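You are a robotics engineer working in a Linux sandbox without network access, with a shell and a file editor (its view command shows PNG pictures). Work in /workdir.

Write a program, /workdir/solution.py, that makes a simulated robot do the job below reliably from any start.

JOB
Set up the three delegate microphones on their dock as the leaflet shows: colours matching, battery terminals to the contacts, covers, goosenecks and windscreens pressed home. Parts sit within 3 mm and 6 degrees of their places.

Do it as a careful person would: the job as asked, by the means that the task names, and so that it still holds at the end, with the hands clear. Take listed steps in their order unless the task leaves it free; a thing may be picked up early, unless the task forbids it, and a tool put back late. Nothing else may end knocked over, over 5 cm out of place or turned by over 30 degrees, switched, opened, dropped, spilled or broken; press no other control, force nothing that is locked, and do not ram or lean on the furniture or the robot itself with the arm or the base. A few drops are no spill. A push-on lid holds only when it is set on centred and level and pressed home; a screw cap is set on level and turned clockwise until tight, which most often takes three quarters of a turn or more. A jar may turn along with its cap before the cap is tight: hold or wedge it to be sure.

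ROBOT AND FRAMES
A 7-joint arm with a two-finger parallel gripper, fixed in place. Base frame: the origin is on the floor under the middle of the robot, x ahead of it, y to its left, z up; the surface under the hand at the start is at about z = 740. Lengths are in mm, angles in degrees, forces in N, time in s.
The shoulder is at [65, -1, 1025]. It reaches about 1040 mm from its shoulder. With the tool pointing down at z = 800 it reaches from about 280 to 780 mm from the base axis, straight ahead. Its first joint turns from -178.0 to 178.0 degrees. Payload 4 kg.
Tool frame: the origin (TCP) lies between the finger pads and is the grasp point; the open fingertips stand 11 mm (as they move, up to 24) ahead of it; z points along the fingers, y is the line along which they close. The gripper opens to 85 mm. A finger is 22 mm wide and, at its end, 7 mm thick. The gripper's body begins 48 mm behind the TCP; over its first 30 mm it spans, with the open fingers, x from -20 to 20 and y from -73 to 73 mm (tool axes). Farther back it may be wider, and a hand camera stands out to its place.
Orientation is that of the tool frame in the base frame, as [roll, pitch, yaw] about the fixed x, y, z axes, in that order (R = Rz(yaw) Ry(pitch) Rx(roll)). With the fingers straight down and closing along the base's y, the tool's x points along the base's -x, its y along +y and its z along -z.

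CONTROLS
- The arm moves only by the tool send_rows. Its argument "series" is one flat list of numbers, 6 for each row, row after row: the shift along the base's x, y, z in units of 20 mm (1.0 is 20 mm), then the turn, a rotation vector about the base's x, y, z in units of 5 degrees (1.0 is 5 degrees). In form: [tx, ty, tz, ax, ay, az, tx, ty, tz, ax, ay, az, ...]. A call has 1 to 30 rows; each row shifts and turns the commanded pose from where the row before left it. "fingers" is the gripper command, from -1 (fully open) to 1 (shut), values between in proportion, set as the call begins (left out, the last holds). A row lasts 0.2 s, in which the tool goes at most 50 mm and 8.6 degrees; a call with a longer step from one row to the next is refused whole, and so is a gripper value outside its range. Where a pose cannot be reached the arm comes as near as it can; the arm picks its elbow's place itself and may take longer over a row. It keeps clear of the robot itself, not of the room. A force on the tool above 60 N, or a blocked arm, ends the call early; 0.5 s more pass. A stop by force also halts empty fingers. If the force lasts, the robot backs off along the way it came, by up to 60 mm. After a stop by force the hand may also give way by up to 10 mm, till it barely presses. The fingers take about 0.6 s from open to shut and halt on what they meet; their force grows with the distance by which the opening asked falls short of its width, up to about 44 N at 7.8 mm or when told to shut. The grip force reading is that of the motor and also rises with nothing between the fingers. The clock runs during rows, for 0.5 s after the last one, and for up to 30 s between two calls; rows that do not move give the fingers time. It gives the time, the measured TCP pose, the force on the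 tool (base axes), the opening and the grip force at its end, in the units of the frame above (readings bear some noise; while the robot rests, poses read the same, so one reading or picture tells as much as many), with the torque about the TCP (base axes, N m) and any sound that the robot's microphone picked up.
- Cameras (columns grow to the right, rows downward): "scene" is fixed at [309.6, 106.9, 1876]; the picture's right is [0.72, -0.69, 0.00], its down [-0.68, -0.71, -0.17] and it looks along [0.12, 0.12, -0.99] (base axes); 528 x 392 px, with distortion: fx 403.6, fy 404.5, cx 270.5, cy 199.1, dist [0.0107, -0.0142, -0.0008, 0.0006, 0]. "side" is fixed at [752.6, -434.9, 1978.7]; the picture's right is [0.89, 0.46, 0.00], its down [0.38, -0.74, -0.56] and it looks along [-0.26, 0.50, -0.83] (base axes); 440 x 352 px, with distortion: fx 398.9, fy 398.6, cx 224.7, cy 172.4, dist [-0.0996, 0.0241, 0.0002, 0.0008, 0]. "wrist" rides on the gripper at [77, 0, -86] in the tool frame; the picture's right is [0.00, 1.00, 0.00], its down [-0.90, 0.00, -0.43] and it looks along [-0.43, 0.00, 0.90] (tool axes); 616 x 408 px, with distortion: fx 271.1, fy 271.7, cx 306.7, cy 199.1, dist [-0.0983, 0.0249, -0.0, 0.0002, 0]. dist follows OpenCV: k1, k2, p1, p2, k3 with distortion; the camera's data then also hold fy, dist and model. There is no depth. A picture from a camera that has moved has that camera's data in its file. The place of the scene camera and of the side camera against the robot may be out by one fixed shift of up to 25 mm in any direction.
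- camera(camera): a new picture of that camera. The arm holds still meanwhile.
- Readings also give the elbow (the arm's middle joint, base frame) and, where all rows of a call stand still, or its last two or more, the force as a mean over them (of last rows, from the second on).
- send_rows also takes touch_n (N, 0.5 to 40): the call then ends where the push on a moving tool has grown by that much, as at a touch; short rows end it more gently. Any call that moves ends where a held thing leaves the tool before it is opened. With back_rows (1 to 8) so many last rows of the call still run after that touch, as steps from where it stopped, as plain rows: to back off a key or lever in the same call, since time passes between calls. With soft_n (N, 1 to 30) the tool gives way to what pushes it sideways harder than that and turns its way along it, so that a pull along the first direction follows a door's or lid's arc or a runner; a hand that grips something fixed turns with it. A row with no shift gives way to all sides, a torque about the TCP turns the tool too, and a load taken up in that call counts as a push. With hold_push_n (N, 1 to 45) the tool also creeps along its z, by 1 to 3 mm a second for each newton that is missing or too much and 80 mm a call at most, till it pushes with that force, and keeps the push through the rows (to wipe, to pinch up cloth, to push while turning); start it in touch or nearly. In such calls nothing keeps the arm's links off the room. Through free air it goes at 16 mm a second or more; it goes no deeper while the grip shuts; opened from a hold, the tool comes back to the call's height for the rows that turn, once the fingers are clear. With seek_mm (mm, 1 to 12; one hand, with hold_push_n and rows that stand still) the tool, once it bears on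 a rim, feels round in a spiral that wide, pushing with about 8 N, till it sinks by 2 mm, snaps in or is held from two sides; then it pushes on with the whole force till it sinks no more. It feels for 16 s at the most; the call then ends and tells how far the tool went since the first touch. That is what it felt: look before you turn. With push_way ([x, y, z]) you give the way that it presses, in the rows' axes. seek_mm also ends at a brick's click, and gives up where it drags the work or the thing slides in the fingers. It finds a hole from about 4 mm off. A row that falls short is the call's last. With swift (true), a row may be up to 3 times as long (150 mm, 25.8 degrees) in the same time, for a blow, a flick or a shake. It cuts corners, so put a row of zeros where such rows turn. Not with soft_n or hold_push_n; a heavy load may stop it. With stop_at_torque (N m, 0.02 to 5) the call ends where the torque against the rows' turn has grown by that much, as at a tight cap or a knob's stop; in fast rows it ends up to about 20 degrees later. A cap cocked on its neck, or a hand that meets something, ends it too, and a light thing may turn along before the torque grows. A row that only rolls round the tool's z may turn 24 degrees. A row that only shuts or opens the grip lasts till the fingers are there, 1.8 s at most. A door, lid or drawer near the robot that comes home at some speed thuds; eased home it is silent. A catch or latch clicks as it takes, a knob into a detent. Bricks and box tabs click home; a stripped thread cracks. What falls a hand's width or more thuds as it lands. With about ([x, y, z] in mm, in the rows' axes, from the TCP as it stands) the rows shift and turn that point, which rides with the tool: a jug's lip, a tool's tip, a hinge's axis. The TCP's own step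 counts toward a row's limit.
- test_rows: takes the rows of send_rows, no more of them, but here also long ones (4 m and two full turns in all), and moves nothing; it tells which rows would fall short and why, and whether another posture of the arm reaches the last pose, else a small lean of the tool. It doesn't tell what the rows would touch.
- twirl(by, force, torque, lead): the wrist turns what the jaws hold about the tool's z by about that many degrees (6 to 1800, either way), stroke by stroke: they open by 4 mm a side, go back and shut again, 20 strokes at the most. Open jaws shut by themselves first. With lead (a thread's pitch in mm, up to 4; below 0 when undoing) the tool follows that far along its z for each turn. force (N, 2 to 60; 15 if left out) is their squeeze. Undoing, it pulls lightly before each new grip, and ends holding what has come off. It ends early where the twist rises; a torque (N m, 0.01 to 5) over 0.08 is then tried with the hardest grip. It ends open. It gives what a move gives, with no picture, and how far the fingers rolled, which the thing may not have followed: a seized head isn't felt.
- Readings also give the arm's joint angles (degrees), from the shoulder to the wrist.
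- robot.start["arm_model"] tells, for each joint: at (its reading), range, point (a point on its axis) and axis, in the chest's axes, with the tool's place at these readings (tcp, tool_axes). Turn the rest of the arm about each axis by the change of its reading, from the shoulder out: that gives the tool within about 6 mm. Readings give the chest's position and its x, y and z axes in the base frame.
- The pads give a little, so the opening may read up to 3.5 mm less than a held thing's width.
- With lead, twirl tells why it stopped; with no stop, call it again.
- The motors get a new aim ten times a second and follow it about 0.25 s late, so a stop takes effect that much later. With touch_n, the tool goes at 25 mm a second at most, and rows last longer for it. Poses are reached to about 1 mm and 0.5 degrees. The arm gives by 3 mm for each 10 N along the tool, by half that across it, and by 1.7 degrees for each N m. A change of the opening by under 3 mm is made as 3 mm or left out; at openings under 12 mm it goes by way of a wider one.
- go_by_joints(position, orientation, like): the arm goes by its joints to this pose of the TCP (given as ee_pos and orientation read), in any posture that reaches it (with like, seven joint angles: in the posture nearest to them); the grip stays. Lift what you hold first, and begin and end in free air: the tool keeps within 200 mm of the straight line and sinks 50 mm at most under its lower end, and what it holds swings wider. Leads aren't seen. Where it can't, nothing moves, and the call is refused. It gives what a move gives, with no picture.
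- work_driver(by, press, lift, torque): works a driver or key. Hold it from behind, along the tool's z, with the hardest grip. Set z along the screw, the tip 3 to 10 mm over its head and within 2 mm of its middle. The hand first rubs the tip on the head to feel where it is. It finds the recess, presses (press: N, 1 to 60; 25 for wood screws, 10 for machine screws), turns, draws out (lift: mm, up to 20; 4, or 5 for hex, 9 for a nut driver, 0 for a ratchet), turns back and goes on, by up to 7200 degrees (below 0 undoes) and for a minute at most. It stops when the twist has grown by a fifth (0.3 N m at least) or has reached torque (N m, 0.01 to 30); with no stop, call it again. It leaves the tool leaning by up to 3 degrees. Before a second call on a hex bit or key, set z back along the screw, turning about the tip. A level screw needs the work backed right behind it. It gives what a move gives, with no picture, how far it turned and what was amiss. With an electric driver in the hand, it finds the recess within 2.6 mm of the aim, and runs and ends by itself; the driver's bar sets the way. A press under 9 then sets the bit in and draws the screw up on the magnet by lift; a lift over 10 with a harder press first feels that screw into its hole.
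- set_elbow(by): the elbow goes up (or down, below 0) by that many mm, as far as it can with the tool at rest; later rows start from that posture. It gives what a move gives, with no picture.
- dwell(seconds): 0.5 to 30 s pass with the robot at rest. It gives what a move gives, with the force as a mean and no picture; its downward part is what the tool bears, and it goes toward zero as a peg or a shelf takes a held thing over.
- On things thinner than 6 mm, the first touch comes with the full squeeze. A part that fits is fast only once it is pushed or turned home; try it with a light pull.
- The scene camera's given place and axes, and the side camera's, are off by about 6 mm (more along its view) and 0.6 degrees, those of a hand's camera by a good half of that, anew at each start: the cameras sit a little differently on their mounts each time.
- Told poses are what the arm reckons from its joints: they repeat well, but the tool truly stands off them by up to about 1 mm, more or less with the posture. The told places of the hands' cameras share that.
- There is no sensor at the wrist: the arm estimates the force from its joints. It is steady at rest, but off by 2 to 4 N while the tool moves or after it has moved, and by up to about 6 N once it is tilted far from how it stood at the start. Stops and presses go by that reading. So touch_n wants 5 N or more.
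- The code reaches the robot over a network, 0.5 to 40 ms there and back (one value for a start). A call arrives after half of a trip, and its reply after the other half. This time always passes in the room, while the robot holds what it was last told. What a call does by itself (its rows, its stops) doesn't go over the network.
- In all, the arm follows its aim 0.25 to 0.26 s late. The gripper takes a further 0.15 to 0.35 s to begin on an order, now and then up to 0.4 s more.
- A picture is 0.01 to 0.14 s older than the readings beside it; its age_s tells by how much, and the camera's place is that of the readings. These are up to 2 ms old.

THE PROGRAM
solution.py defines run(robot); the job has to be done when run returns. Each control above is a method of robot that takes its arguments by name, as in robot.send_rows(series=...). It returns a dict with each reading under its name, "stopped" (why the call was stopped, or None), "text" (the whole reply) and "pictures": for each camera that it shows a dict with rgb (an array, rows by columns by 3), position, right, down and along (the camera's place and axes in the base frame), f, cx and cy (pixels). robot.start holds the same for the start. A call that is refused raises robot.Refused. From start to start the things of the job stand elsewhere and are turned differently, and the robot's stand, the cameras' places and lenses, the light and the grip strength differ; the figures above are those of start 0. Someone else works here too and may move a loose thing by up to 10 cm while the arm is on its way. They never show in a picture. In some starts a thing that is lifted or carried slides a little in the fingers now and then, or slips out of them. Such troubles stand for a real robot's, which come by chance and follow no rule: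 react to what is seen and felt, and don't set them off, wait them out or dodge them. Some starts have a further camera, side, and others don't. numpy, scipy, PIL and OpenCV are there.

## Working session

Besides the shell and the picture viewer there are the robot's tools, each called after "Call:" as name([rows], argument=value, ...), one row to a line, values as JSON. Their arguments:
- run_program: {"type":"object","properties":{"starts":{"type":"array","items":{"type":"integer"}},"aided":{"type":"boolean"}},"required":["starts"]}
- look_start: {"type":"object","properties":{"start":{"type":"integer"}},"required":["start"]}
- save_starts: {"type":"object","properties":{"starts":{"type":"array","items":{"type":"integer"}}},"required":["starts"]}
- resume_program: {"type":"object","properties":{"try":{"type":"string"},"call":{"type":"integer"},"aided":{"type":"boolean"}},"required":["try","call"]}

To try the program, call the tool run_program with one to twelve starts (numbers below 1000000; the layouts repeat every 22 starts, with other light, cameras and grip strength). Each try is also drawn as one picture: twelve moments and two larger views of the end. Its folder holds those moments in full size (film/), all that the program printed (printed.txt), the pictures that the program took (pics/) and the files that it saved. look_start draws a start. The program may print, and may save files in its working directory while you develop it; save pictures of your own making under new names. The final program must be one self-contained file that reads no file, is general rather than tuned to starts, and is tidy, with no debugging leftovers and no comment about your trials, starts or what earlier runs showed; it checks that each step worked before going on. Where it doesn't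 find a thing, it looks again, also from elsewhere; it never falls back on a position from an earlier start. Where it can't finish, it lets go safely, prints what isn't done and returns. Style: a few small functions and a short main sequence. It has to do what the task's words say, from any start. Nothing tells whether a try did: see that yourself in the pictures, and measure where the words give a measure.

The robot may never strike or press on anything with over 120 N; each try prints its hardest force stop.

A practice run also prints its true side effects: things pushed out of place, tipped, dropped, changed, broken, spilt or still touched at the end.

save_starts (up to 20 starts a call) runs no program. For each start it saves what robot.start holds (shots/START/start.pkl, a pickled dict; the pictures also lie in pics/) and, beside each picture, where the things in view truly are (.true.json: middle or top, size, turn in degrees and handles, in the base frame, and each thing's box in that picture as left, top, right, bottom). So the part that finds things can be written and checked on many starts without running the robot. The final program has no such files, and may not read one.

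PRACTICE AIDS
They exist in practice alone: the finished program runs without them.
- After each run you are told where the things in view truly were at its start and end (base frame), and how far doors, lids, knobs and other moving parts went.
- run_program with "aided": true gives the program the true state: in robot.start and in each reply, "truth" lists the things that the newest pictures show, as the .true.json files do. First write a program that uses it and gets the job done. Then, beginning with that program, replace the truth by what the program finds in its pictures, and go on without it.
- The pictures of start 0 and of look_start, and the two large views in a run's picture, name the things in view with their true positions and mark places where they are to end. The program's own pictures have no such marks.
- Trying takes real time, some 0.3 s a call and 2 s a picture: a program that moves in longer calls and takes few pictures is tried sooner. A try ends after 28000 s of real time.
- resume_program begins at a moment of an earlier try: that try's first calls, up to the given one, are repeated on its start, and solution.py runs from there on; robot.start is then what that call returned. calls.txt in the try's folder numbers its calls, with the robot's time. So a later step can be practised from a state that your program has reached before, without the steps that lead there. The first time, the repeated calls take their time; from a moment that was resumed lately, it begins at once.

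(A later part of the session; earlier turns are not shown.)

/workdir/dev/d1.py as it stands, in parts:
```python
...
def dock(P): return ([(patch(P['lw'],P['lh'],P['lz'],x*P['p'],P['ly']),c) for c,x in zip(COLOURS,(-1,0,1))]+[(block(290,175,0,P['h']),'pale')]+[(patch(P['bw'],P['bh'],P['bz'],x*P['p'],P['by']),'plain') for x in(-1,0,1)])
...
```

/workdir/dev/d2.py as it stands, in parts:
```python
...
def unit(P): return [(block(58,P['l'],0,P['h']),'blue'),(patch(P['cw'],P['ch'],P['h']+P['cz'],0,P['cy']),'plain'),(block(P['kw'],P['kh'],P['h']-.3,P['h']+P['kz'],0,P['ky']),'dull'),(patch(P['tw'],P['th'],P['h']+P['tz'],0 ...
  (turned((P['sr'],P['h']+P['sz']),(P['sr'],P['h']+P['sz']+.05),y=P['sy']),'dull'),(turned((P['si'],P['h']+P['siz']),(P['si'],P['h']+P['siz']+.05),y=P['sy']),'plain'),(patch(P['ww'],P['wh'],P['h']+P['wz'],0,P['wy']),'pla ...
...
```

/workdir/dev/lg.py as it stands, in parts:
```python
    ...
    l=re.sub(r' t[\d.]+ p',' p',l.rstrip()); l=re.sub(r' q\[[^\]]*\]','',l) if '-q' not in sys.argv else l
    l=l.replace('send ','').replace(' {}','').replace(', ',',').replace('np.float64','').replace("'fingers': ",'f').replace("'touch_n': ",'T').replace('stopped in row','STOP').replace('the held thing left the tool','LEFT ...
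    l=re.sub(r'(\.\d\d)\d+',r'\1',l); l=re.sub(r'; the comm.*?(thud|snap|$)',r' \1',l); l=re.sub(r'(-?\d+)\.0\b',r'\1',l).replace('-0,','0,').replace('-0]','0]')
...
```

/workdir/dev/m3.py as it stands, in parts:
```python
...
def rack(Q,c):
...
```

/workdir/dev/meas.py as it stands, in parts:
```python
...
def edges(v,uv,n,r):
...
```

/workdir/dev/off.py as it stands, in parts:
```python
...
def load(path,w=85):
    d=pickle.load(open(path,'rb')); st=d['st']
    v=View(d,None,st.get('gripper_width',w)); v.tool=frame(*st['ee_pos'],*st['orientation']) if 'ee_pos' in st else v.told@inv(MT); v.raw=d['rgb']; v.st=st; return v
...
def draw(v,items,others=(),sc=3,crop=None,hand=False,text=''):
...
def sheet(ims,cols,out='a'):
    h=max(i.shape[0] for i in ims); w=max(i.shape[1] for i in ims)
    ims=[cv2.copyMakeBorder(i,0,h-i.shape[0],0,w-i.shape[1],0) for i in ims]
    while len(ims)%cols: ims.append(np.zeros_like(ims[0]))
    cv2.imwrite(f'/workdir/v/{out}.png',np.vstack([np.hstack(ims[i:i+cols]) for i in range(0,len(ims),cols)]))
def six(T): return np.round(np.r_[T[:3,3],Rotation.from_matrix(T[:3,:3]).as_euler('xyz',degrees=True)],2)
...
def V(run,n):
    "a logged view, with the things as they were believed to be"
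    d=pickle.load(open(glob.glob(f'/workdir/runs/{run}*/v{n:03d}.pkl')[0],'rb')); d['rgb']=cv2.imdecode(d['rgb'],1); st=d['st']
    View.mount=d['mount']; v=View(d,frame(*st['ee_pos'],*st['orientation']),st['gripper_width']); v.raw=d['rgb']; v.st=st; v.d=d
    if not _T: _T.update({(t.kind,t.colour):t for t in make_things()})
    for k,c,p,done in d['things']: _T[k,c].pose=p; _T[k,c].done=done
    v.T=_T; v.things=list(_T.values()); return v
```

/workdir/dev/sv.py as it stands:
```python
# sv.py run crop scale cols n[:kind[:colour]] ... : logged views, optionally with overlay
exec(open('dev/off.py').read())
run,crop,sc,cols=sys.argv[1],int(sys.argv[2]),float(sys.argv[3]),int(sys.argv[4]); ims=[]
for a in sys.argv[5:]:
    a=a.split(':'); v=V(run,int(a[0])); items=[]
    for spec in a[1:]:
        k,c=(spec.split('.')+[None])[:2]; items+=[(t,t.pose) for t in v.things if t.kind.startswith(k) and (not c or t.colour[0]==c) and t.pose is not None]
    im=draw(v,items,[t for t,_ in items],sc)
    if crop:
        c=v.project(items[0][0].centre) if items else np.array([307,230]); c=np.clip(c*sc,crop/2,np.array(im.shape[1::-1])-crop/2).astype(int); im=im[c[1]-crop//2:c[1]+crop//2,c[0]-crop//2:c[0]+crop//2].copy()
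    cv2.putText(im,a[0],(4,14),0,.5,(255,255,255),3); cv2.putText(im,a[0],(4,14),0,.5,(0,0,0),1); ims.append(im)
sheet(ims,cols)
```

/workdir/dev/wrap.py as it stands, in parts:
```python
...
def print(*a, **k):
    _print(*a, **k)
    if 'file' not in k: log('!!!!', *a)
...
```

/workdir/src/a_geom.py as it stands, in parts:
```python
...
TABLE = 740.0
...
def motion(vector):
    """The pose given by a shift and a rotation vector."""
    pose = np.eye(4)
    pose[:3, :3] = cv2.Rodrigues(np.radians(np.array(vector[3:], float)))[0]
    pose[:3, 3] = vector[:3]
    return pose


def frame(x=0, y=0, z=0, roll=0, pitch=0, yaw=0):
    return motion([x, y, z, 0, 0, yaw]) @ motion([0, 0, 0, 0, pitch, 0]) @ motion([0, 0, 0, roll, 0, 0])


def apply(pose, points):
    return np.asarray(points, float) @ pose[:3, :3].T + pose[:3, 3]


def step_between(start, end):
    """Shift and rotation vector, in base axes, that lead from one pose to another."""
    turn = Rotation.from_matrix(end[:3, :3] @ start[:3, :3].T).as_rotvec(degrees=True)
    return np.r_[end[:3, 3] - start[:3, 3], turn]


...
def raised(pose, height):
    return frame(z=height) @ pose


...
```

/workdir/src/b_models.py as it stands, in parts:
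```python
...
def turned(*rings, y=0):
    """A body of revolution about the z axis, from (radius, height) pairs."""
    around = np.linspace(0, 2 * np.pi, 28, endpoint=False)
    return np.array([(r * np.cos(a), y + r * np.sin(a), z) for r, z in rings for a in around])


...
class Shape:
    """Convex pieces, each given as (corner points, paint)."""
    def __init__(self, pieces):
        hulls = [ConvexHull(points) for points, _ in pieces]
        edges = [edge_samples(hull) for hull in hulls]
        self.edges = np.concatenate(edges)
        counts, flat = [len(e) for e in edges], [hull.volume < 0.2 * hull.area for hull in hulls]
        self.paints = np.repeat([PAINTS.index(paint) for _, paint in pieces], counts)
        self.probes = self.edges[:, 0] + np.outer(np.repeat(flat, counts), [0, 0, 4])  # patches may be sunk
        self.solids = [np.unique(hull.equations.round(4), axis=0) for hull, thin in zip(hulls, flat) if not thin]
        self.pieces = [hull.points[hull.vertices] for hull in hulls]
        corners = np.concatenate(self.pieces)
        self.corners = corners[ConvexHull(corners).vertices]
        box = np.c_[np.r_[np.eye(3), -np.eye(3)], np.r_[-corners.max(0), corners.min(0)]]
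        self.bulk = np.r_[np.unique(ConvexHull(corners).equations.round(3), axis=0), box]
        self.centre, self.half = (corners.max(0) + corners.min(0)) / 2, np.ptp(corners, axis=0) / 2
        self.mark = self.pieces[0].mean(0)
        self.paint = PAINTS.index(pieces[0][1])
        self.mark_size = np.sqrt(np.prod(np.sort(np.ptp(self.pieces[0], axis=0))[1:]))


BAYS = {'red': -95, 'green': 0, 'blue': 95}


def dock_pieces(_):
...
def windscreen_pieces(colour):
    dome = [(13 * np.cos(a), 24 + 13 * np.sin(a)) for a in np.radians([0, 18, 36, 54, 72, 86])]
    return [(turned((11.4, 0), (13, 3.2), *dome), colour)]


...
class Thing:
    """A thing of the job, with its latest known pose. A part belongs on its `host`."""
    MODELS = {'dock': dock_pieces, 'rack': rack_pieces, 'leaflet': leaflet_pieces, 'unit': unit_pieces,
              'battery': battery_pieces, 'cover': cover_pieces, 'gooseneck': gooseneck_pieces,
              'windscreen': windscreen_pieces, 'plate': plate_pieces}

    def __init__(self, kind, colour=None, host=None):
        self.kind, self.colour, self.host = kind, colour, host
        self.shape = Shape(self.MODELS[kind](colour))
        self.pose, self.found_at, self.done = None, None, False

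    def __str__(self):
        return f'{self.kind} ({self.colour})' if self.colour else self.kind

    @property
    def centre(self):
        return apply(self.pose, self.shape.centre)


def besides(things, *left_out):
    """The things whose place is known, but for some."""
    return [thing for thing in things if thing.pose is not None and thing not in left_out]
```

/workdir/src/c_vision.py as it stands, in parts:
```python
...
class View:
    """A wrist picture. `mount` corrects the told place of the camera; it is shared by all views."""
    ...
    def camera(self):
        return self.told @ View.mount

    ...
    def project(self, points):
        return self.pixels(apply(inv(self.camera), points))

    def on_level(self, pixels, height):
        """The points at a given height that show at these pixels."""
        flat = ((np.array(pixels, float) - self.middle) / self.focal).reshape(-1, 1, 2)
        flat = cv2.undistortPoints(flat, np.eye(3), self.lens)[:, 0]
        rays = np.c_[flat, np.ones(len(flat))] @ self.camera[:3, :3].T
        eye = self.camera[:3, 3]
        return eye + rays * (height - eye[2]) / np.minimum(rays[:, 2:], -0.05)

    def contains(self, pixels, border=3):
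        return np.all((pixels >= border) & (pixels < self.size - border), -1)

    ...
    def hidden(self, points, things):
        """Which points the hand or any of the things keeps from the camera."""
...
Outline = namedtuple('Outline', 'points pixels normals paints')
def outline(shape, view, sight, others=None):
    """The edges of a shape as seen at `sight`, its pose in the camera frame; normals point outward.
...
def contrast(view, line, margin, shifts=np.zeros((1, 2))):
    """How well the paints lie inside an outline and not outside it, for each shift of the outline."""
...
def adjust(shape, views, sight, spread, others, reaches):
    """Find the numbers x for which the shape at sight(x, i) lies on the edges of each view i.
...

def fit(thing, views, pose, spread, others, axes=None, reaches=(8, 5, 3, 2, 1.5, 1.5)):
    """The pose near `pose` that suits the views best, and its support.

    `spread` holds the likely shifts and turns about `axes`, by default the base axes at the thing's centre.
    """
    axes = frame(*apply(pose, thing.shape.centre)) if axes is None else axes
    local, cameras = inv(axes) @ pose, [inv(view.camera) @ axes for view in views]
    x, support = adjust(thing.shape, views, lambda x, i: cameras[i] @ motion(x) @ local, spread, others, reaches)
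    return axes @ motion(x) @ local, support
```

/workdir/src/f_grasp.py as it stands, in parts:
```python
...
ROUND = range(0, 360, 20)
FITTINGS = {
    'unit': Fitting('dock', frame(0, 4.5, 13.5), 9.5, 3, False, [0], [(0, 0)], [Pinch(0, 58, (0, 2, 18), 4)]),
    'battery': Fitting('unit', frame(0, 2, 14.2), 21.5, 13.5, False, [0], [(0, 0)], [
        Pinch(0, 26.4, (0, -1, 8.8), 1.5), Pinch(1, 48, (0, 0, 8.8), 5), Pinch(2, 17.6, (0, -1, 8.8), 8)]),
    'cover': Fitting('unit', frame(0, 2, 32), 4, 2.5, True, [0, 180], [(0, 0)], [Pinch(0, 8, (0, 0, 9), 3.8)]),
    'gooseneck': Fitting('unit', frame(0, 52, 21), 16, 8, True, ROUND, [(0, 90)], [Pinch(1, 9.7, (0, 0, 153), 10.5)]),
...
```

View /workdir/v/a.png

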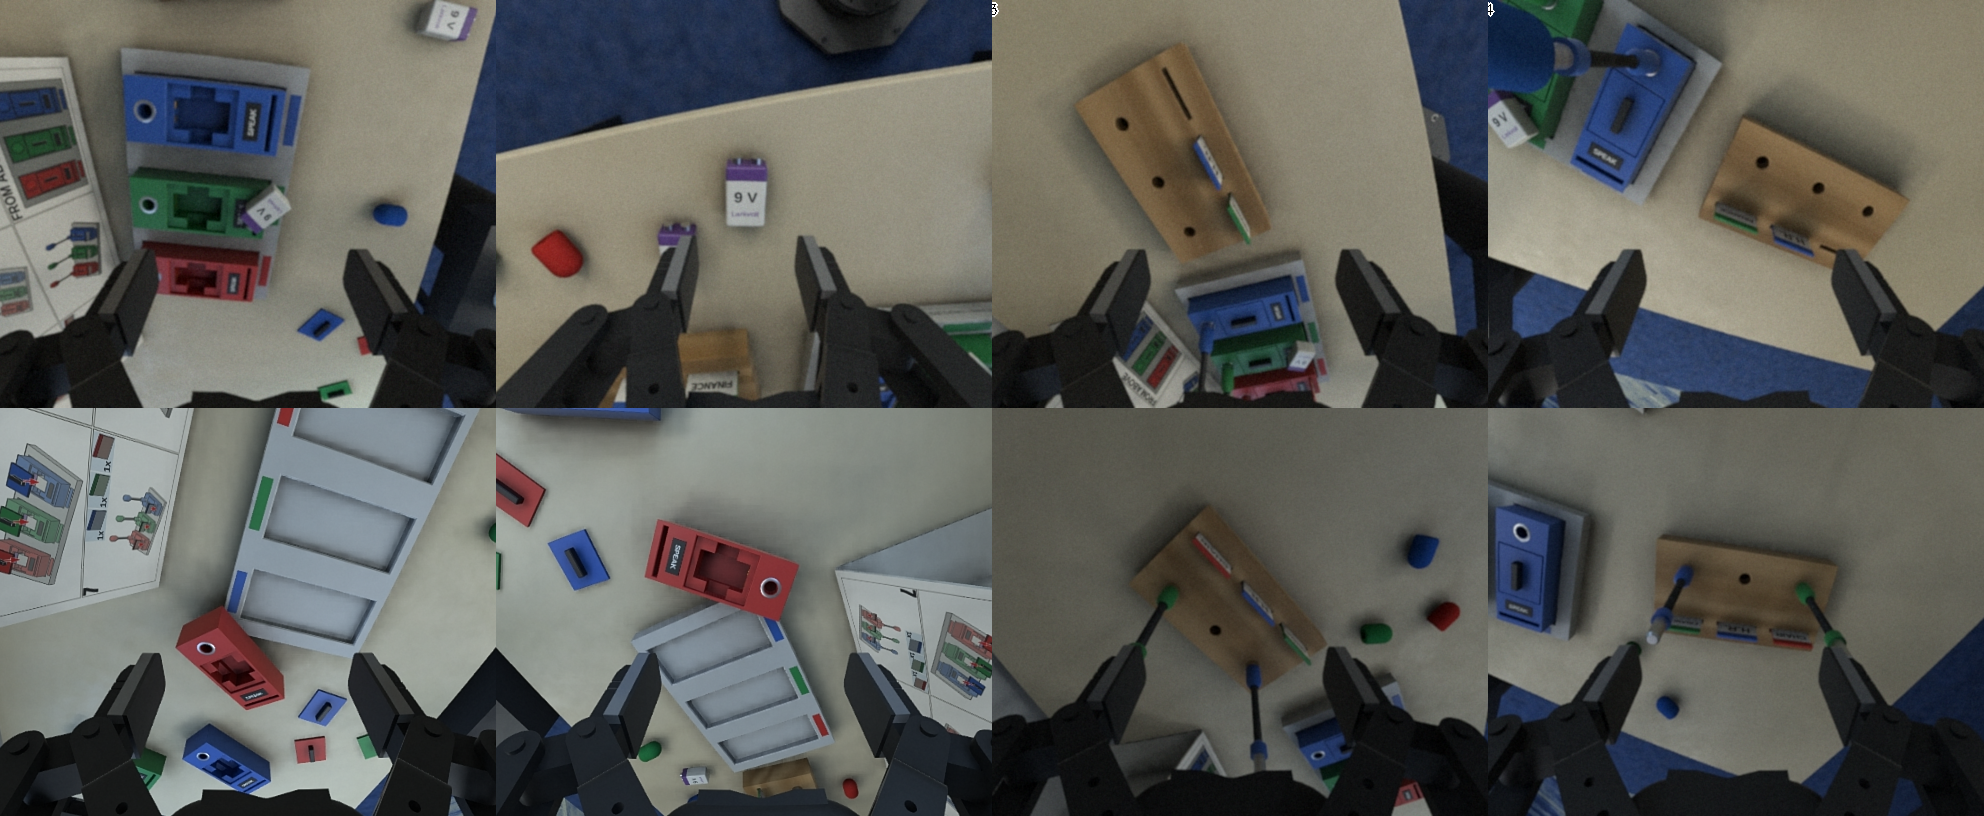

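```bash
cd /workdir && cp -r src /tmp/src013 && python - <<'E'
import re
def sub(f,a,b):
    s=open(f).read(); assert s.count(a)==1,(f,a,s.count(a)); open(f,'w').write(s.replace(a,b))
f='src/b_models.py'
sub(f,"""        self.probes = self.edges[:, 0] + np.outer(np.repeat(flat, counts), [0, 0, 4])  # patches may be sunk
""","""        outward = np.repeat(flat, counts) * np.sign(self.edges[:, 0, 2] - 1)
        self.probes = self.edges[:, 0] + np.outer(outward, [0, 0, 4])  # patches may be sunk
""")
sub(f,"""    return [(turned((11.4, 0), (13, 3.2), *dome), colour)]
""","""    return [(turned((11.4, 0), (13, 3.2), *dome), colour), (turned((5.6, -0.05), (5.6, 0)), 'plain')]
""")
sub(f,'''    """A thing of the job, with its latest known pose. A part belongs on its `host`."""
''','''    """A thing of the job, with its latest known pose. A part belongs on its `host`.

    `gripped` is its shape between the fingers, `origin` the pose from which it was last taken.
    """
''')
sub(f,"""        self.shape = Shape(self.MODELS[kind](colour))
        self.pose, self.found_at, self.done = None, None, False
""","""        pieces = self.MODELS[kind](colour)
        self.shape = self.gripped = Shape(pieces)
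        if kind == 'windscreen':
            self.gripped = Shape([(points * [1, FOAM_GRIP / 26, 1], paint) for points, paint in pieces])
        self.pose, self.origin, self.found_at = None, None, None
        self.lost, self.done, self.failed_grasps = False, False, []
""")
sub(f,"""BAYS = {'red': -95, 'green': 0, 'blue': 95}
""","""BAYS = {'red': -95, 'green': 0, 'blue': 95}
FOAM_GRIP = 24.0  # a tighter grip pinches the windscreen's hole
""")
open(f,'a').write('''

def around(part, things):
    """The things that may hide a part; a battery shows even when it has sunk into a unit."""
    return [thing for thing in besides(things, part)
            if not thing.lost and (part.kind, thing.kind) != ('battery', 'unit')]
''')
f='src/c_vision.py'
sub(f,"def fit(thing, views, pose, spread, others, axes=None, reaches=(8, 5, 3, 2, 1.5, 1.5)):","def fit(shape, views, pose, spread, others, axes=None, reaches=(8, 5, 3, 2, 1.5, 1.5)):")
sub(f,"by default the base axes at the thing's centre","by default the base axes at the shape's centre")
sub(f,"frame(*apply(pose, thing.shape.centre)) if axes","frame(*apply(pose, shape.centre)) if axes")
sub(f,"adjust(thing.shape, views, lambda","adjust(shape, views, lambda")
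E
cat > src/d_search.py <<'E'


# ---------------------------------------------------------------- finding things

FLAT, FREE = (10, 10, 0.3, 0.1, 0.1, 10), (10, 10, 10, 15, 15, 15)
SHIFTS = np.array(list(itertools.product(range(-5, 6), repeat=2)))


def stray_paint(thing, view, others):
    """A half-size map of where the thing's colour shows in spots of its size that no other thing accounts for."""
    paint = view.maps[..., thing.shape.paint].copy()
    for other in others:
        alike = (other.shape.paints == thing.shape.paint) | (other.kind == 'leaflet')
        points = apply(inv(view.camera) @ other.pose, other.shape.edges[alike, 0])
        if np.any(points[:, 2] > 30):
            hull = cv2.convexHull(np.int32(view.pixels(points[points[:, 2] > 30])))
            cv2.polylines(cv2.fillConvexPoly(paint, hull, 0), [hull], True, 0, 5)
    paint = cv2.resize(paint, None, fx=0.5, fy=0.5, interpolation=cv2.INTER_AREA)
    size = thing.shape.mark_size * view.focal[0] / max(view.camera[2, 3] - TABLE - 15, 80)
    return cv2.GaussianBlur(paint, (0, 0), 0.16 * size) - cv2.GaussianBlur(paint, (0, 0), 0.4 * size)


def peaks(strength):
    """The peaks of a half-size map, as (strength, pixel)."""
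    rows, columns = np.nonzero((strength == cv2.dilate(strength, np.ones((7, 7)))) & (strength > 0.06))
    return list(zip(strength[rows, columns], np.c_[columns, rows] * 2 + 0.5))


def best_first(rated):
    return sorted(rated, key=lambda item: -item[0])


def slide(shape, view, pose):
    """Slide the shape's outline about the picture; gives the best score and the pixel where its mark then is."""
    place = apply(pose, shape.mark)
    stride = max(1.5, max(3, shape.mark_size / 12) * view.focal[0] / norm(place - view.camera[:3, 3]))
    line = outline(shape, view, inv(view.camera) @ pose)
    scores = contrast(view, Outline(*(part[::len(part) // 90 + 1] for part in line)), stride, stride * SHIFTS)
    return scores.max(), view.project(place) + stride * SHIFTS[scores.argmax()]


def headings(shape, rest, place):
    """A resting pose with its mark at a place, turned all the way round."""
    start = frame(*-apply(rest, shape.mark)) @ rest
    count = 24 + 2 * int(norm(shape.half) / 4)
    return [frame(*place, yaw=yaw) @ start for yaw in np.linspace(0, 360, count, endpoint=False)]


def likeness(shape, views, pose, others):
    """How clearly the shape's paints end at its outline; a shape that is barely in view scores low."""
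    total, weight = 0, 0.3
    for view in views:
        sight = inv(view.camera) @ pose
        line = outline(shape, view, sight, others)
        share = min(1, len(line.points) / max(len(outline(shape, view, sight).points), 1)) ** 2
        margin = 1.3 + 0.5 * view.focal[0] / max(norm(sight[:3, 3]), 100)
        total, weight = total + share * contrast(view, line, margin)[0], weight + share
    return total / weight


Match = namedtuple('Match', 'score pose support likeness')


def match(shape, views, guess, spread, others):
    """Fit a shape near a guess and rate the result. Nothing can lie in the table or in another thing."""
    views = [view for view in views if view.contains(view.project(apply(guess, shape.centre)), -50)]
    first = 8 + shape.mark_size / 20 if spread is FREE else 4 + shape.mark_size / 20
    pose, support = fit(shape, views, guess, spread, others, reaches=np.geomspace(first, 1.7, 6))
    centre, alike = np.r_[apply(pose, shape.centre), 1], likeness(shape, views, pose, others)
    buried = (apply(pose, shape.corners)[:, 2].min() < TABLE - 5
              or any(np.max(other.shape.bulk @ inv(other.pose) @ centre) < -min(other.shape.half) * 0.3
                     for other in others if other.kind != 'gooseneck'))
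    return Match(0 if buried else support * (0.5 + alike), pose, support, alike)


def search(thing, views, others, rest):
    """The matches of a thing that lies on the table in a given resting pose."""
    shape, tried, guesses = thing.shape, [], []
    height = apply(rest, shape.mark)[2]
    for _, pixel, view in best_first((*peak, view) for view in views for peak in peaks(stray_paint(thing, view, others))):
        place = view.on_level(pixel, height)[0]
        fresh = sum(norm(place - other) < shape.mark_size / 2 for other in tried) < 2
        if fresh and len(tried) < 60 and norm(place - view.camera[:3, 3]) < 800:
            tried.append(place)
            found = best_first((*slide(shape, view, pose), pose) for pose in headings(shape, rest, place))
            rival = next(f for f in found if norm(step_between(found[0][2], f[2])[3:]) > 100)
            guesses += [(score, frame(*view.on_level(pixel, height)[0] - place) @ pose)
                        for score, pixel, pose in (found[0], rival)]
    return [match(shape, views, pose, FLAT, others) for score, pose in best_first(guesses)[:12] if score > 0.2]


def sightings(thing, views, others):
    """The likeliest places in space at which the views agree on stray paint of the thing's colour."""
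    maps, rated, places = [stray_paint(thing, view, others) for view in views], [], []
    for view, strength in zip(views, maps):
        for _, pixel in best_first(peaks(strength))[:8]:
            ray = np.linspace(view.on_level(pixel, TABLE)[0], view.on_level(pixel, TABLE + 90)[0], 30)
            votes, voters = 0, 1
            for witness, marks in zip(views, maps):
                pixels = witness.project(ray)
                seen = witness.contains(pixels) & ~witness.hidden(ray, [])
                columns, rows = np.int32(pixels.T / 2) * seen
                votes, voters = votes + seen * np.sqrt(marks[rows, columns].clip(0)), voters + seen
            rated.append((np.max(votes / voters), ray[np.argmax(votes / voters)]))
    for _, place in best_first(rated):
        if all(norm(place - other) > thing.shape.mark_size / 2 + 10 for other in places):
            places.append(place)
    return places[:3]


def meeting_point(views, pixels):
    """The point nearest to the lines of sight through one pixel of each view."""
    eyes = [view.camera[:3, 3] for view in views]
    rays = [view.on_level(pixel, TABLE)[0] - eye for view, pixel, eye in zip(views, pixels, eyes)]
    across = [np.eye(3) - np.outer(ray, ray) / (ray @ ray) for ray in rays]
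    return np.linalg.solve(sum(across), sum(a @ eye for a, eye in zip(across, eyes)))


def hunt(thing, views, others, place, attitudes):
    """The matches of a thing that lies in any of the attitudes, with its mark near a place."""
    shape, found, guesses = thing.shape, [], []
    views = [view for view in views if view.contains(view.project(place)) and not view.hidden(place[None], [])[0]]
    views = sorted(views, key=lambda view: norm(view.camera[:3, 3] - place))[:3]
    if len(views) < 2:
        return []
    for pose in (pose for attitude in attitudes for pose in headings(shape, attitude, place)):
        scores, pixels = zip(*(slide(shape, view, pose) for view in views))
        found.append((np.mean(scores), pose, pixels))
    for _, pose, pixels in best_first(found):
        pose = frame(*meeting_point(views, pixels) - place) @ pose
        if (apply(pose, shape.corners)[:, 2].min() > TABLE - 12
                and all(norm(step_between(pose, other)[3:]) > 25 for other in guesses)):
            guesses.append(pose)
            if len(guesses) == 24:
                break
    return [match(shape, views, pose, FREE, others) for pose in guesses]


def calibrate(dock, views):
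    """Work out how the camera sits on the hand, from views of the dock taken all round."""
    axes = frame(*dock.centre)
    local, cameras = inv(axes) @ dock.pose, [inv(view.camera) @ axes for view in views]

    def sight(x, i):
        return inv(motion(x[:6] + x[12 + 6 * i:18 + 6 * i])) @ cameras[i] @ motion(x[6:12]) @ local

    spread = [4, 4, 4, 0.5, 0.5, 0.5, 8, 8, 0.3, 0.02, 0.02, 3] + [0.3, 0.3, 0.3, 0.1, 0.1, 0.1] * len(views)
    x, support = adjust(dock.shape, views, sight, spread, [], (12, 9, 6, 4, 3, 2, 1.5, 1.5))
    View.mount, dock.pose = View.mount @ motion(x[:6]), axes @ motion(x[6:12]) @ local
    return support


RACK_SEATS = {'gooseneck': frame(y=28, z=14.3), 'plate': frame(y=-35, z=16)}


def seat_in_rack(rack, parts, views):
    """Work out which way round the rack stands and which colour stands in which of its seats."""
    def best_order(pose, kind):
        own = [part for part in parts if part.kind == kind]
        seats = [pose @ frame(x=x) @ RACK_SEATS[kind] for x in (-68, 0, 68)]
        scores = [[likeness(part.shape, views, seat, [rack]) for seat in seats] for part in own]
        order = max(itertools.permutations(range(3)), key=lambda o: sum(s[i] for s, i in zip(scores, o)))
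        return [(score[i], part, seats[i]) for score, part, i in zip(scores, own, order)]

    options = [(pose, best_order(pose, 'gooseneck') + best_order(pose, 'plate'))
               for pose in (rack.pose, rack.pose @ frame(yaw=180))]
    rack.pose, seated = max(options, key=lambda option: sum(score for score, _, _ in option[1]))
    for _, part, seat in seated:
        part.pose = seat
E
cat > dev/h1.py <<'E'
exec(open('dev/off.py').read())
def attitudes(part):
    if FITTINGS[part.kind].spins is ROUND: return [frame(pitch=p) for p in np.arange(0,181,7.5 if part.kind=='gooseneck' else 15)]
    return [frame(roll=r,pitch=p) for p in range(-90,91,30) for r in range(0,360 if abs(p)<90 else 1,30)]
ims=[]
for r,ns,k,c in (('29',(24,25),'battery','red'),('29',(103,104),'plate','green'),('32',(12,13),'unit','red'),('25',(59,60),'gooseneck','green')):
    vs=[V('013_start'+r,n) for n in ns]; p=vs[0].T[k,c]; oth=around(p,vs[0].things); t0=time.time()
    pl=sightings(p,vs,oth); print(k,np.round(pl))
    for place in pl:
        ms=best_first(hunt(p,vs,oth,place,attitudes(p)))
        print('  ',[(round(m.score,2),round(m.support,2),six(m.pose).round().tolist()) for m in ms[:3]],'t%.0f'%(time.time()-t0))
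        if place is pl[0]: ims+=[draw(v,[(p,ms[0].pose)],oth,2,400) for v in vs]
sheet(ims,4)
E
export OMP_NUM_THREADS=1 OPENBLAS_NUM_THREADS=1; python dev/h1.py | sed 's/np.float64//g'
```

```text
battery [[ 494. -197.  802.]
 [ 439. -579.  740.]]
   [((0.83), (0.85), [480.0, -204.0, 808.0, -179.0, 1.0, 128.0]), ((0.83), (0.85), [480.0, -205.0, 790.0, -1.0, -1.0, -52.0]), ((0.83), (0.85), [480.0, -204.0, 808.0, -179.0, 1.0, 128.0])] t6
   [] t7
plate [[ 471. -439.  796.]]
   [((0.87), (0.73), [471.0, -430.0, 756.0, -1.0, -0.0, 89.0]), ((0.87), (0.72), [471.0, -430.0, 756.0, 1.0, 0.0, -91.0]), ((0.63), (0.57), [491.0, -430.0, 832.0, -152.0, 1.0, 89.0])] t6
unit [[599.  30. 774.]]
   [((1.14), (0.91), [594.0, 32.0, 755.0, 9.0, -10.0, -131.0]), ((1.14), (0.9), [594.0, 32.0, 755.0, 9.0, -10.0, -131.0]), ((0.73), (0.92), [593.0, 41.0, 790.0, 171.0, 10.0, 49.0])] t14
gooseneck [[ 631. -469.  787.]
 [ 587. -567.  740.]
 [ 720. -398.  740.]]
   [((0.75), (0.85), [631.0, -469.0, 753.0, 0.0, -0.0, -15.0]), ((0.75), (0.85), [631.0, -469.0, 753.0, 0.0, -0.0, 43.0]), ((0.75), (0.85), [631.0, -469.0, 753.0, -0.0, -0.0, 129.0])] t7
   [((0.15), (0.25), [606.0, -523.0, 748.0, 1.0, 71.0, -107.0]), ((0.13), (0.23), [605.0, -525.0, 747.0, 6.0, 50.0, -99.0]), ((0.09), (0.17), [581.0, -602.0, 744.0, 20.0, 87.0, 95.0])] t14
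   [] t14
```

View /workdir/v/a.png

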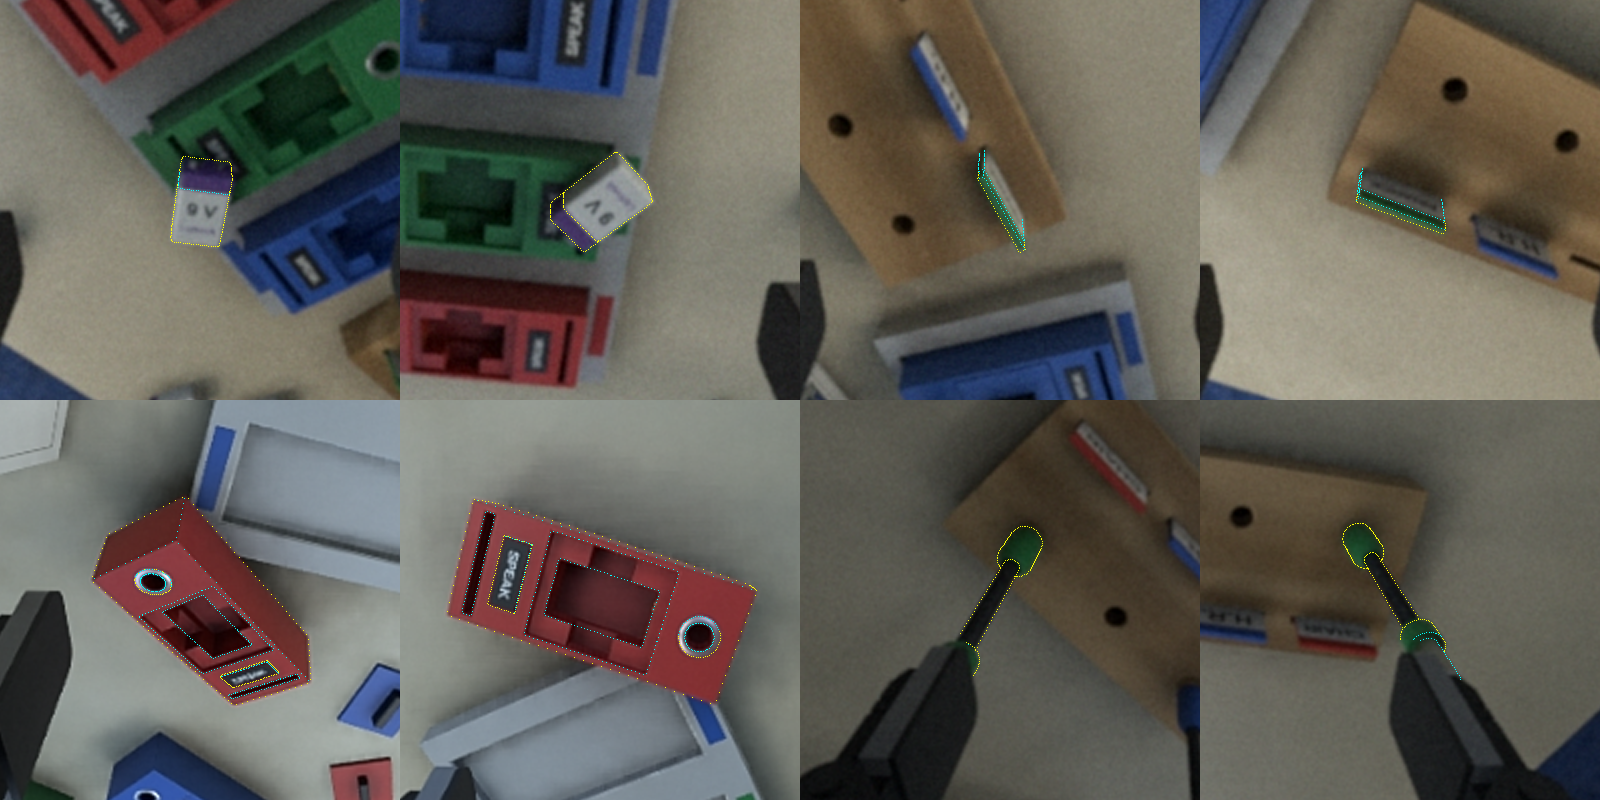

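```bash
cd /workdir && cat > dev/h2.py <<'E'
exec(open('dev/off.py').read())
import collections
def in_hand_fit(part,view,pose,others,tool):
    axes=tool@frame(z=14); rated=[]
    for sag,swing in ((0,0),(3.5,0),(7,0),(10.5,0),(0,8),(0,-8),(5,8),(5,-8)):
        guess=raised(axes@frame(pitch=swing)@inv(axes)@pose,-sag)
        spread=(1,0.5,1.5,0.4,2.5,0.4) if sag or swing else (1.5,0.7,0.7,0.4,1.5,0.4)
        p,s=fit(part.gripped,[view],guess,spread,others,axes)
        rated.append((s+LW*likeness(part.gripped,[view],p,others)-(PEN if sag or swing else 0),p,s))
    return best_first(rated)[0]
LW,PEN=float(sys.argv[1]),float(sys.argv[2])
res=collections.defaultdict(list)
for s in sys.argv[3:]:
    run=f'013_start{s}'; seen=None
    for f in sorted(glob.glob(f'runs/{run}/v*.pkl')):
        n=int(f[-7:-4]); d=pickle.load(open(f,'rb'))
        if not d['held']: seen=None; continue
        if seen==d['held']: continue
        seen=d['held']; v=V(run,n); p=v.T[seen]
        if p.kind=='windscreen' and not 23<v.st['gripper_width']<25: continue
        oth=[t for t in besides(v.things,p,p.host)]; p0=p.pose; ax=v.tool@frame(z=14)
        sc,ref,sup=in_hand_fit(p,v,p0,oth,v.tool)
        def err(q):
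            e=step_between(ref,q); return norm(e[:2]),abs(e[2]),norm(e[3:])
        mv=inv(v.tool)[:3,:3]@(apply(ref,p.shape.centre)-apply(p0,p.shape.centre))
        if norm(mv)>2.5 or norm(step_between(p0,ref)[3:])>3: print('  moved',s,n,p,mv.round(1),norm(step_between(p0,ref)[3:]).round(1),'sup %.2f'%sup)
        r=[sup]
        for sag,sw in ((3,0),(6,0),(9,0),(4,6),(2,-5)):
            r+=err(in_hand_fit(p,v,raised(ax@frame(pitch=sw)@inv(ax)@p0,sag),oth,v.tool)[1])
        res[p.kind].append(r)
for k,r in res.items():
    r=np.array(r); print(k,len(r),'sup',np.percentile(r[:,0],[0,50]).round(2),' | '.join('%.1f %.1f %.1f (%.1f)'%(*np.median(r[:,1+3*i:4+3*i],0),np.percentile(r[:,1+3*i],90)) for i in range(5)))
E
export OMP_NUM_THREADS=1 OPENBLAS_NUM_THREADS=1; (time python dev/h2.py 0 0.06 22 23 28 29 > /tmp/o1) 2>&1 | grep real & python dev/h2.py 0.5 0.06 22 23 28 29 > /tmp/o2; wait; cat /tmp/o1; echo; cat /tmp/o2
```

```text
real	2m30.976s
  moved 22 82 plate (red) [ 0.8  0.3 -0.7] 8.6 sup 0.70
  moved 22 90 plate (blue) [-1.3  0.4  4.9] 8.3 sup 0.76
  moved 28 11 unit (red) [-0.1 -0.2  5.5] 0.5 sup 0.82
  moved 29 35 battery (blue) [-0.7  0.5 -0.1] 6.0 sup 0.77
  moved 29 68 windscreen (red) [-0.5  0.4  3.2] 4.9 sup 0.78
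  moved 29 98 plate (red) [-0.7  0.7  5.1] 7.8 sup 0.78
  moved 29 106 plate (blue) [-0.9 -0.5  4.9] 7.8 sup 0.74
unit 12 sup [0.71 0.8 ] 0.0 0.0 0.0 (0.1) | 0.0 0.0 0.0 (0.1) | 0.0 0.1 0.0 (0.1) | 0.0 0.0 0.0 (0.1) | 0.0 0.0 0.0 (0.1)
battery 10 sup [0.76 0.8 ] 0.7 1.1 0.8 (2.5) | 0.2 0.3 0.3 (1.0) | 0.4 0.4 0.3 (1.3) | 0.3 0.2 0.7 (1.9) | 0.6 1.1 1.1 (1.3)
cover 11 sup [0.55 0.67] 0.0 0.1 0.1 (0.3) | 0.1 0.2 0.2 (0.4) | 0.1 0.3 0.3 (0.2) | 0.4 0.1 2.0 (0.9) | 0.2 0.3 1.4 (0.3)
gooseneck 9 sup [0.54 0.61] 0.4 3.0 0.2 (0.8) | 0.7 4.4 0.2 (1.1) | 0.5 1.2 0.1 (1.4) | 0.9 0.5 0.4 (7.6) | 3.7 2.3 1.9 (16.5)
windscreen 3 sup [0.78 0.79] 0.2 0.1 0.1 (2.7) | 0.3 0.2 0.3 (2.9) | 0.3 0.2 0.2 (3.0) | 0.2 0.2 0.5 (2.8) | 3.0 0.4 5.9 (3.1)
plate 8 sup [0.63 0.75] 0.2 3.2 0.1 (0.6) | 0.5 5.6 0.2 (4.3) | 0.9 6.1 0.2 (3.8) | 2.9 4.1 6.0 (3.8) | 2.6 2.2 4.9 (6.1)

  moved 22 82 plate (red) [ 0.8  0.3 -0.7] 8.6 sup 0.70
  moved 28 11 unit (red) [-0.  -0.2  5.4] 0.5 sup 0.81
  moved 29 35 battery (blue) [-0.7  0.5 -0.1] 6.0 sup 0.77
  moved 29 68 windscreen (red) [-0.5  0.4  3.2] 4.9 sup 0.78
unit 12 sup [0.71 0.8 ] 0.0 0.0 0.0 (0.1) | 0.0 0.0 0.0 (0.1) | 0.0 0.1 0.0 (0.1) | 0.0 0.0 0.0 (0.1) | 0.0 0.0 0.0 (0.1)
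battery 10 sup [0.76 0.8 ] 0.9 1.0 0.7 (2.4) | 0.2 0.3 0.2 (1.1) | 0.4 0.4 0.2 (1.3) | 0.3 0.2 0.7 (1.9) | 0.6 0.6 0.7 (1.1)
cover 11 sup [0.55 0.67] 0.1 0.1 0.1 (0.3) | 0.1 0.2 0.2 (0.3) | 0.1 0.3 0.3 (0.2) | 0.4 0.2 2.0 (0.9) | 0.2 0.3 1.4 (0.3)
gooseneck 9 sup [0.54 0.61] 0.4 3.0 0.2 (0.8) | 0.3 1.3 0.2 (1.0) | 0.5 1.1 0.1 (1.1) | 0.9 0.5 0.4 (7.6) | 3.2 2.1 1.3 (6.1)
windscreen 3 sup [0.78 0.79] 0.2 0.1 0.1 (2.7) | 0.3 0.2 0.3 (2.9) | 0.3 0.2 0.2 (3.0) | 0.2 0.2 0.5 (2.8) | 3.0 0.4 5.9 (3.1)
plate 8 sup [0.63 0.69] 0.4 3.0 0.6 (3.9) | 0.4 3.3 0.2 (3.7) | 1.5 4.2 4.1 (3.4) | 2.7 4.2 5.9 (2.9) | 2.7 2.1 5.1 (3.8)
```

```bash
cd /workdir && python - <<'E'
s=open('dev/h2.py').read()
a=s.index('def in_hand_fit'); b=s.index('LW,PEN')
s=s[:a]+'''def in_hand_fit(part,view,pose,others,tool):
    axes=tool@frame(z=14); rated=[]
    downs=[np.array([0,0,-1.]),tool[:3,2]] if part.kind=='windscreen' else [np.array([0,0,-1.])]
    for shift in [np.zeros(3)]+[sag*d for d in downs for sag in (3,6,9)]:
        guess=frame(*shift)@pose
        p,s=fit(part.gripped,[view],guess,(SX,0.6,1.0,0.4,SP,0.4),others,axes,(6,4,3,2,1.5,1.5))
        moved=step_between(inv(axes)@guess@inv(pose)@axes,inv(axes)@p@inv(pose)@axes)
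        rated.append((s+LW*likeness(part.gripped,[view],p,others)-(PEN if shift.any() else 0)-0.05*abs(moved[0])-0.02*abs(moved[4]),p,s))
    return best_first(rated)[0]
SX,SP=0.8,0.8
'''+s[b:]
s=s.replace("((3,0),(6,0),(9,0),(4,6),(2,-5))","((2,0),(4.5,0),(7,0),(0,3),(0,-3))")
open('dev/h2.py','w').write(s)
E
export OMP_NUM_THREADS=1 OPENBLAS_NUM_THREADS=1; python dev/h2.py 0 0.04 22 23 28 29 > /tmp/o1 & python dev/h2.py 0.5 0.04 22 23 28 29 > /tmp/o2; wait; cat /tmp/o1; echo; cat /tmp/o2;  python dev/sv.py 013_start22 460 2.5 4 82:p.r 83:p.r 47:g.r 48:g.r
```

```text
  moved 22 51 gooseneck (green) [-2.7  0.1  5. ] 0.2 sup 0.71
  moved 28 11 unit (red) [-0.1 -0.2  5.5] 0.5 sup 0.82
  moved 29 68 windscreen (red) [-0.3  0.4  2.7] 0.1 sup 0.69
  moved 29 98 plate (red) [0.  0.7 9. ] 0.1 sup 0.73
unit 12 sup [0.72 0.8 ] 0.0 0.1 0.0 (0.1) | 0.0 0.1 0.0 (0.1) | 0.0 0.1 0.0 (0.1) | 1.6 0.7 2.2 (1.8) | 0.2 0.0 0.2 (0.2)
battery 10 sup [0.67 0.77] 0.3 0.4 0.2 (0.9) | 0.5 0.5 0.2 (0.6) | 0.5 0.6 0.3 (0.6) | 0.9 0.8 3.0 (1.3) | 1.1 0.9 2.2 (2.1)
cover 11 sup [0.55 0.66] 0.1 0.3 0.0 (0.2) | 0.1 0.3 0.0 (0.2) | 0.1 0.3 0.1 (0.2) | 0.6 0.2 2.8 (0.9) | 0.4 0.5 2.8 (0.5)
gooseneck 9 sup [0.53 0.63] 0.2 1.0 0.0 (0.5) | 0.3 1.1 0.1 (1.6) | 0.2 0.9 0.1 (0.9) | 5.7 0.5 2.3 (7.0) | 7.2 0.3 2.7 (10.7)
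windscreen 3 sup [0.69 0.7 ] 0.3 0.1 0.1 (0.3) | 0.2 0.1 0.1 (0.3) | 0.2 0.1 0.1 (0.4) | 1.2 0.2 2.5 (1.2) | 1.4 0.2 2.9 (1.4)
plate 8 sup [0.58 0.67] 0.2 2.0 0.0 (0.2) | 0.2 4.5 0.1 (0.3) | 0.2 4.5 0.1 (0.3) | 1.3 0.4 3.0 (1.6) | 1.6 0.2 3.0 (1.8)

  moved 22 51 gooseneck (green) [-2.7  0.1  5. ] 0.2 sup 0.71
  moved 28 11 unit (red) [-0.1 -0.2  5.5] 0.5 sup 0.82
  moved 29 68 windscreen (red) [-0.3  0.4  2.7] 0.1 sup 0.69
unit 12 sup [0.72 0.8 ] 0.0 0.1 0.0 (0.1) | 0.0 0.1 0.0 (0.1) | 0.0 0.1 0.0 (0.1) | 1.5 0.6 2.2 (1.7) | 0.2 0.0 0.2 (0.2)
battery 10 sup [0.67 0.77] 0.3 0.4 0.2 (0.9) | 0.5 0.5 0.2 (0.6) | 0.5 0.6 0.3 (0.7) | 0.9 0.8 3.0 (1.3) | 1.0 0.8 2.7 (2.0)
cover 11 sup [0.55 0.66] 0.1 0.2 0.0 (0.2) | 0.1 0.3 0.0 (0.2) | 0.1 0.3 0.1 (0.2) | 0.6 0.2 2.8 (0.9) | 0.4 0.5 2.8 (0.5)
gooseneck 9 sup [0.53 0.63] 0.2 1.2 0.1 (1.1) | 0.3 1.1 0.1 (1.6) | 0.2 0.9 0.1 (0.9) | 5.6 0.5 2.3 (6.7) | 7.2 0.3 2.7 (10.7)
windscreen 3 sup [0.69 0.7 ] 0.3 0.1 0.1 (0.3) | 0.2 0.1 0.1 (0.3) | 0.2 0.1 0.1 (0.4) | 1.2 0.2 2.5 (1.7) | 1.4 0.2 2.9 (1.4)
plate 8 sup [0.58 0.66] 0.2 2.1 0.0 (0.2) | 0.2 4.6 0.1 (0.3) | 0.2 3.0 0.1 (0.3) | 1.3 0.3 3.0 (1.5) | 1.6 0.2 3.0 (1.8)
```

```bash
cd /workdir && cat > dev/h3.py <<'E'
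exec(open('dev/off.py').read())
import collections
res=collections.defaultdict(list); ims=[]
for s in sys.argv[1:]:
    run=f'013_start{s}'; prev=None
    for f in sorted(glob.glob(f'runs/{run}/v*.pkl')):
        n=int(f[-7:-4]); d=pickle.load(open(f,'rb')); h=d['held']
        if prev and not h and d['st']['gripper_width']>5:
            v=V(run,n); p=v.T[prev]; seat=min(seats(p),key=lambda q:norm(step_between(q,p.pose)))
            if norm(step_between(seat,p.pose))<1:
                oth=around(p,v.things); r=[]
                for off in (frame(),frame(z=-5),frame(roll=4,z=-4)):
                    q,sup=fit(p.shape,[v],seat@off,(1,1,1,1,1,1),oth,None,(4,3,2,1.5,1.5)); e=step_between(seat@off,q)
                    r+=[sup,likeness(p.shape,[v],q,oth),norm(e[:3]),norm(e[3:])]
                res[p.kind].append(r)
                if s=='22' and p.colour=='green': ims.append(draw(v,[(p,seat)],oth,2.5,400))
        prev=h
for k,r in res.items():
    r=np.array(r); print(k,len(r))
    for i in range(3): print('   ',' | '.join(str(np.percentile(r[:,4*i+j],[0,10,50,90,100]).round(2 if j<2 else 1)) for j in range(4)))
sheet(ims,3)
E
export OMP_NUM_THREADS=1 OPENBLAS_NUM_THREADS=1; python dev/h3.py 22 23 25 26 27 30 31 33 34
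```

```text
unit 27
    [0.8  0.84 0.87 0.89 0.89] | [0.45 0.55 0.64 0.69 0.71] | [0.2 0.3 0.6 0.8 1.4] | [0.  0.1 0.2 0.4 0.6]
    [0.37 0.4  0.46 0.59 0.9 ] | [0.21 0.27 0.32 0.44 0.67] | [0.8 0.9 1.2 2.5 3.9] | [0.4 0.8 1.7 1.9 2.1]
    [0.28 0.29 0.34 0.55 0.81] | [0.17 0.23 0.29 0.44 0.62] | [0.1 0.4 1.  2.2 3.1] | [0.4 0.5 0.9 1.7 3.8]
battery 27
    [0.65 0.68 0.73 0.79 0.83] | [0.41 0.43 0.5  0.54 0.66] | [0.4 0.6 0.9 1.5 1.8] | [0.1 0.2 0.5 0.9 1.1]
    [0.34 0.46 0.69 0.86 0.92] | [0.18 0.22 0.45 0.55 0.66] | [0.3 0.6 1.3 2.2 2.7] | [0.1 0.2 0.3 0.8 1.5]
    [0.34 0.48 0.7  0.86 0.92] | [0.18 0.22 0.42 0.52 0.54] | [0.2 0.3 0.8 1.3 2.3] | [0.  0.2 0.3 0.7 1.1]
cover 27
    [0.61 0.65 0.9  1.   1.  ] | [0.08 0.11 0.16 0.21 0.25] | [0.2 0.4 0.7 1.  1.2] | [0.1 0.1 0.3 0.6 0.8]
    [0.53 0.67 0.83 1.   1.  ] | [0.08 0.08 0.14 0.18 0.23] | [0.2 0.2 0.4 1.1 1.3] | [0.  0.1 0.1 0.3 0.4]
    [0.65 0.72 0.89 1.   1.  ] | [0.09 0.09 0.15 0.19 0.22] | [0.2 0.3 0.6 1.1 1.4] | [0.  0.  0.1 0.3 0.5]
gooseneck 26
    [0.62 0.64 0.74 0.81 0.86] | [0.05 0.14 0.26 0.36 0.4 ] | [0.2 0.3 0.8 1.6 1.9] | [0.1 0.2 0.3 0.7 0.9]
    [0.49 0.57 0.71 0.78 0.82] | [0.05 0.14 0.26 0.36 0.4 ] | [0.2 0.5 0.8 1.4 1.9] | [0.1 0.4 0.8 1.1 1.2]
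    [0.2  0.24 0.3  0.37 0.42] | [-0.04 -0.03  0.01  0.05  0.06] | [0.2 0.3 0.8 1.  1.4] | [0.1 0.2 0.4 0.6 0.8]
windscreen 7
    [0.46 0.55 0.89 0.97 0.99] | [0.23 0.35 0.74 0.76 0.76] | [0.4 0.5 1.2 1.5 1.5] | [0.2 0.2 0.3 0.4 0.5]
    [0.26 0.27 0.3  0.31 0.32] | [0.08 0.16 0.23 0.25 0.25] | [0.5 0.5 0.6 0.9 0.9] | [0.1 0.1 0.1 0.2 0.2]
    [0.14 0.15 0.18 0.21 0.22] | [0.04 0.11 0.22 0.24 0.25] | [0.1 0.2 0.8 1.2 1.2] | [0.  0.1 0.3 0.4 0.5]
plate 27
    [0.58 0.66 0.86 0.93 0.96] | [-0.6  -0.15  0.18  0.22  0.23] | [0.1 0.1 0.5 0.8 0.9] | [0.1 0.1 0.2 0.5 1. ]
    [0.5  0.61 0.82 0.93 0.94] | [-0.6  -0.15  0.12  0.16  0.17] | [0.  0.1 0.3 0.8 1. ] | [0.1 0.1 0.2 0.5 0.8]
    [0.2  0.25 0.52 0.68 0.82] | [-0.1  -0.09 -0.08  0.23  0.33] | [0.2 0.3 0.7 1.1 1.4] | [0.  0.1 0.2 0.7 1.3]
```

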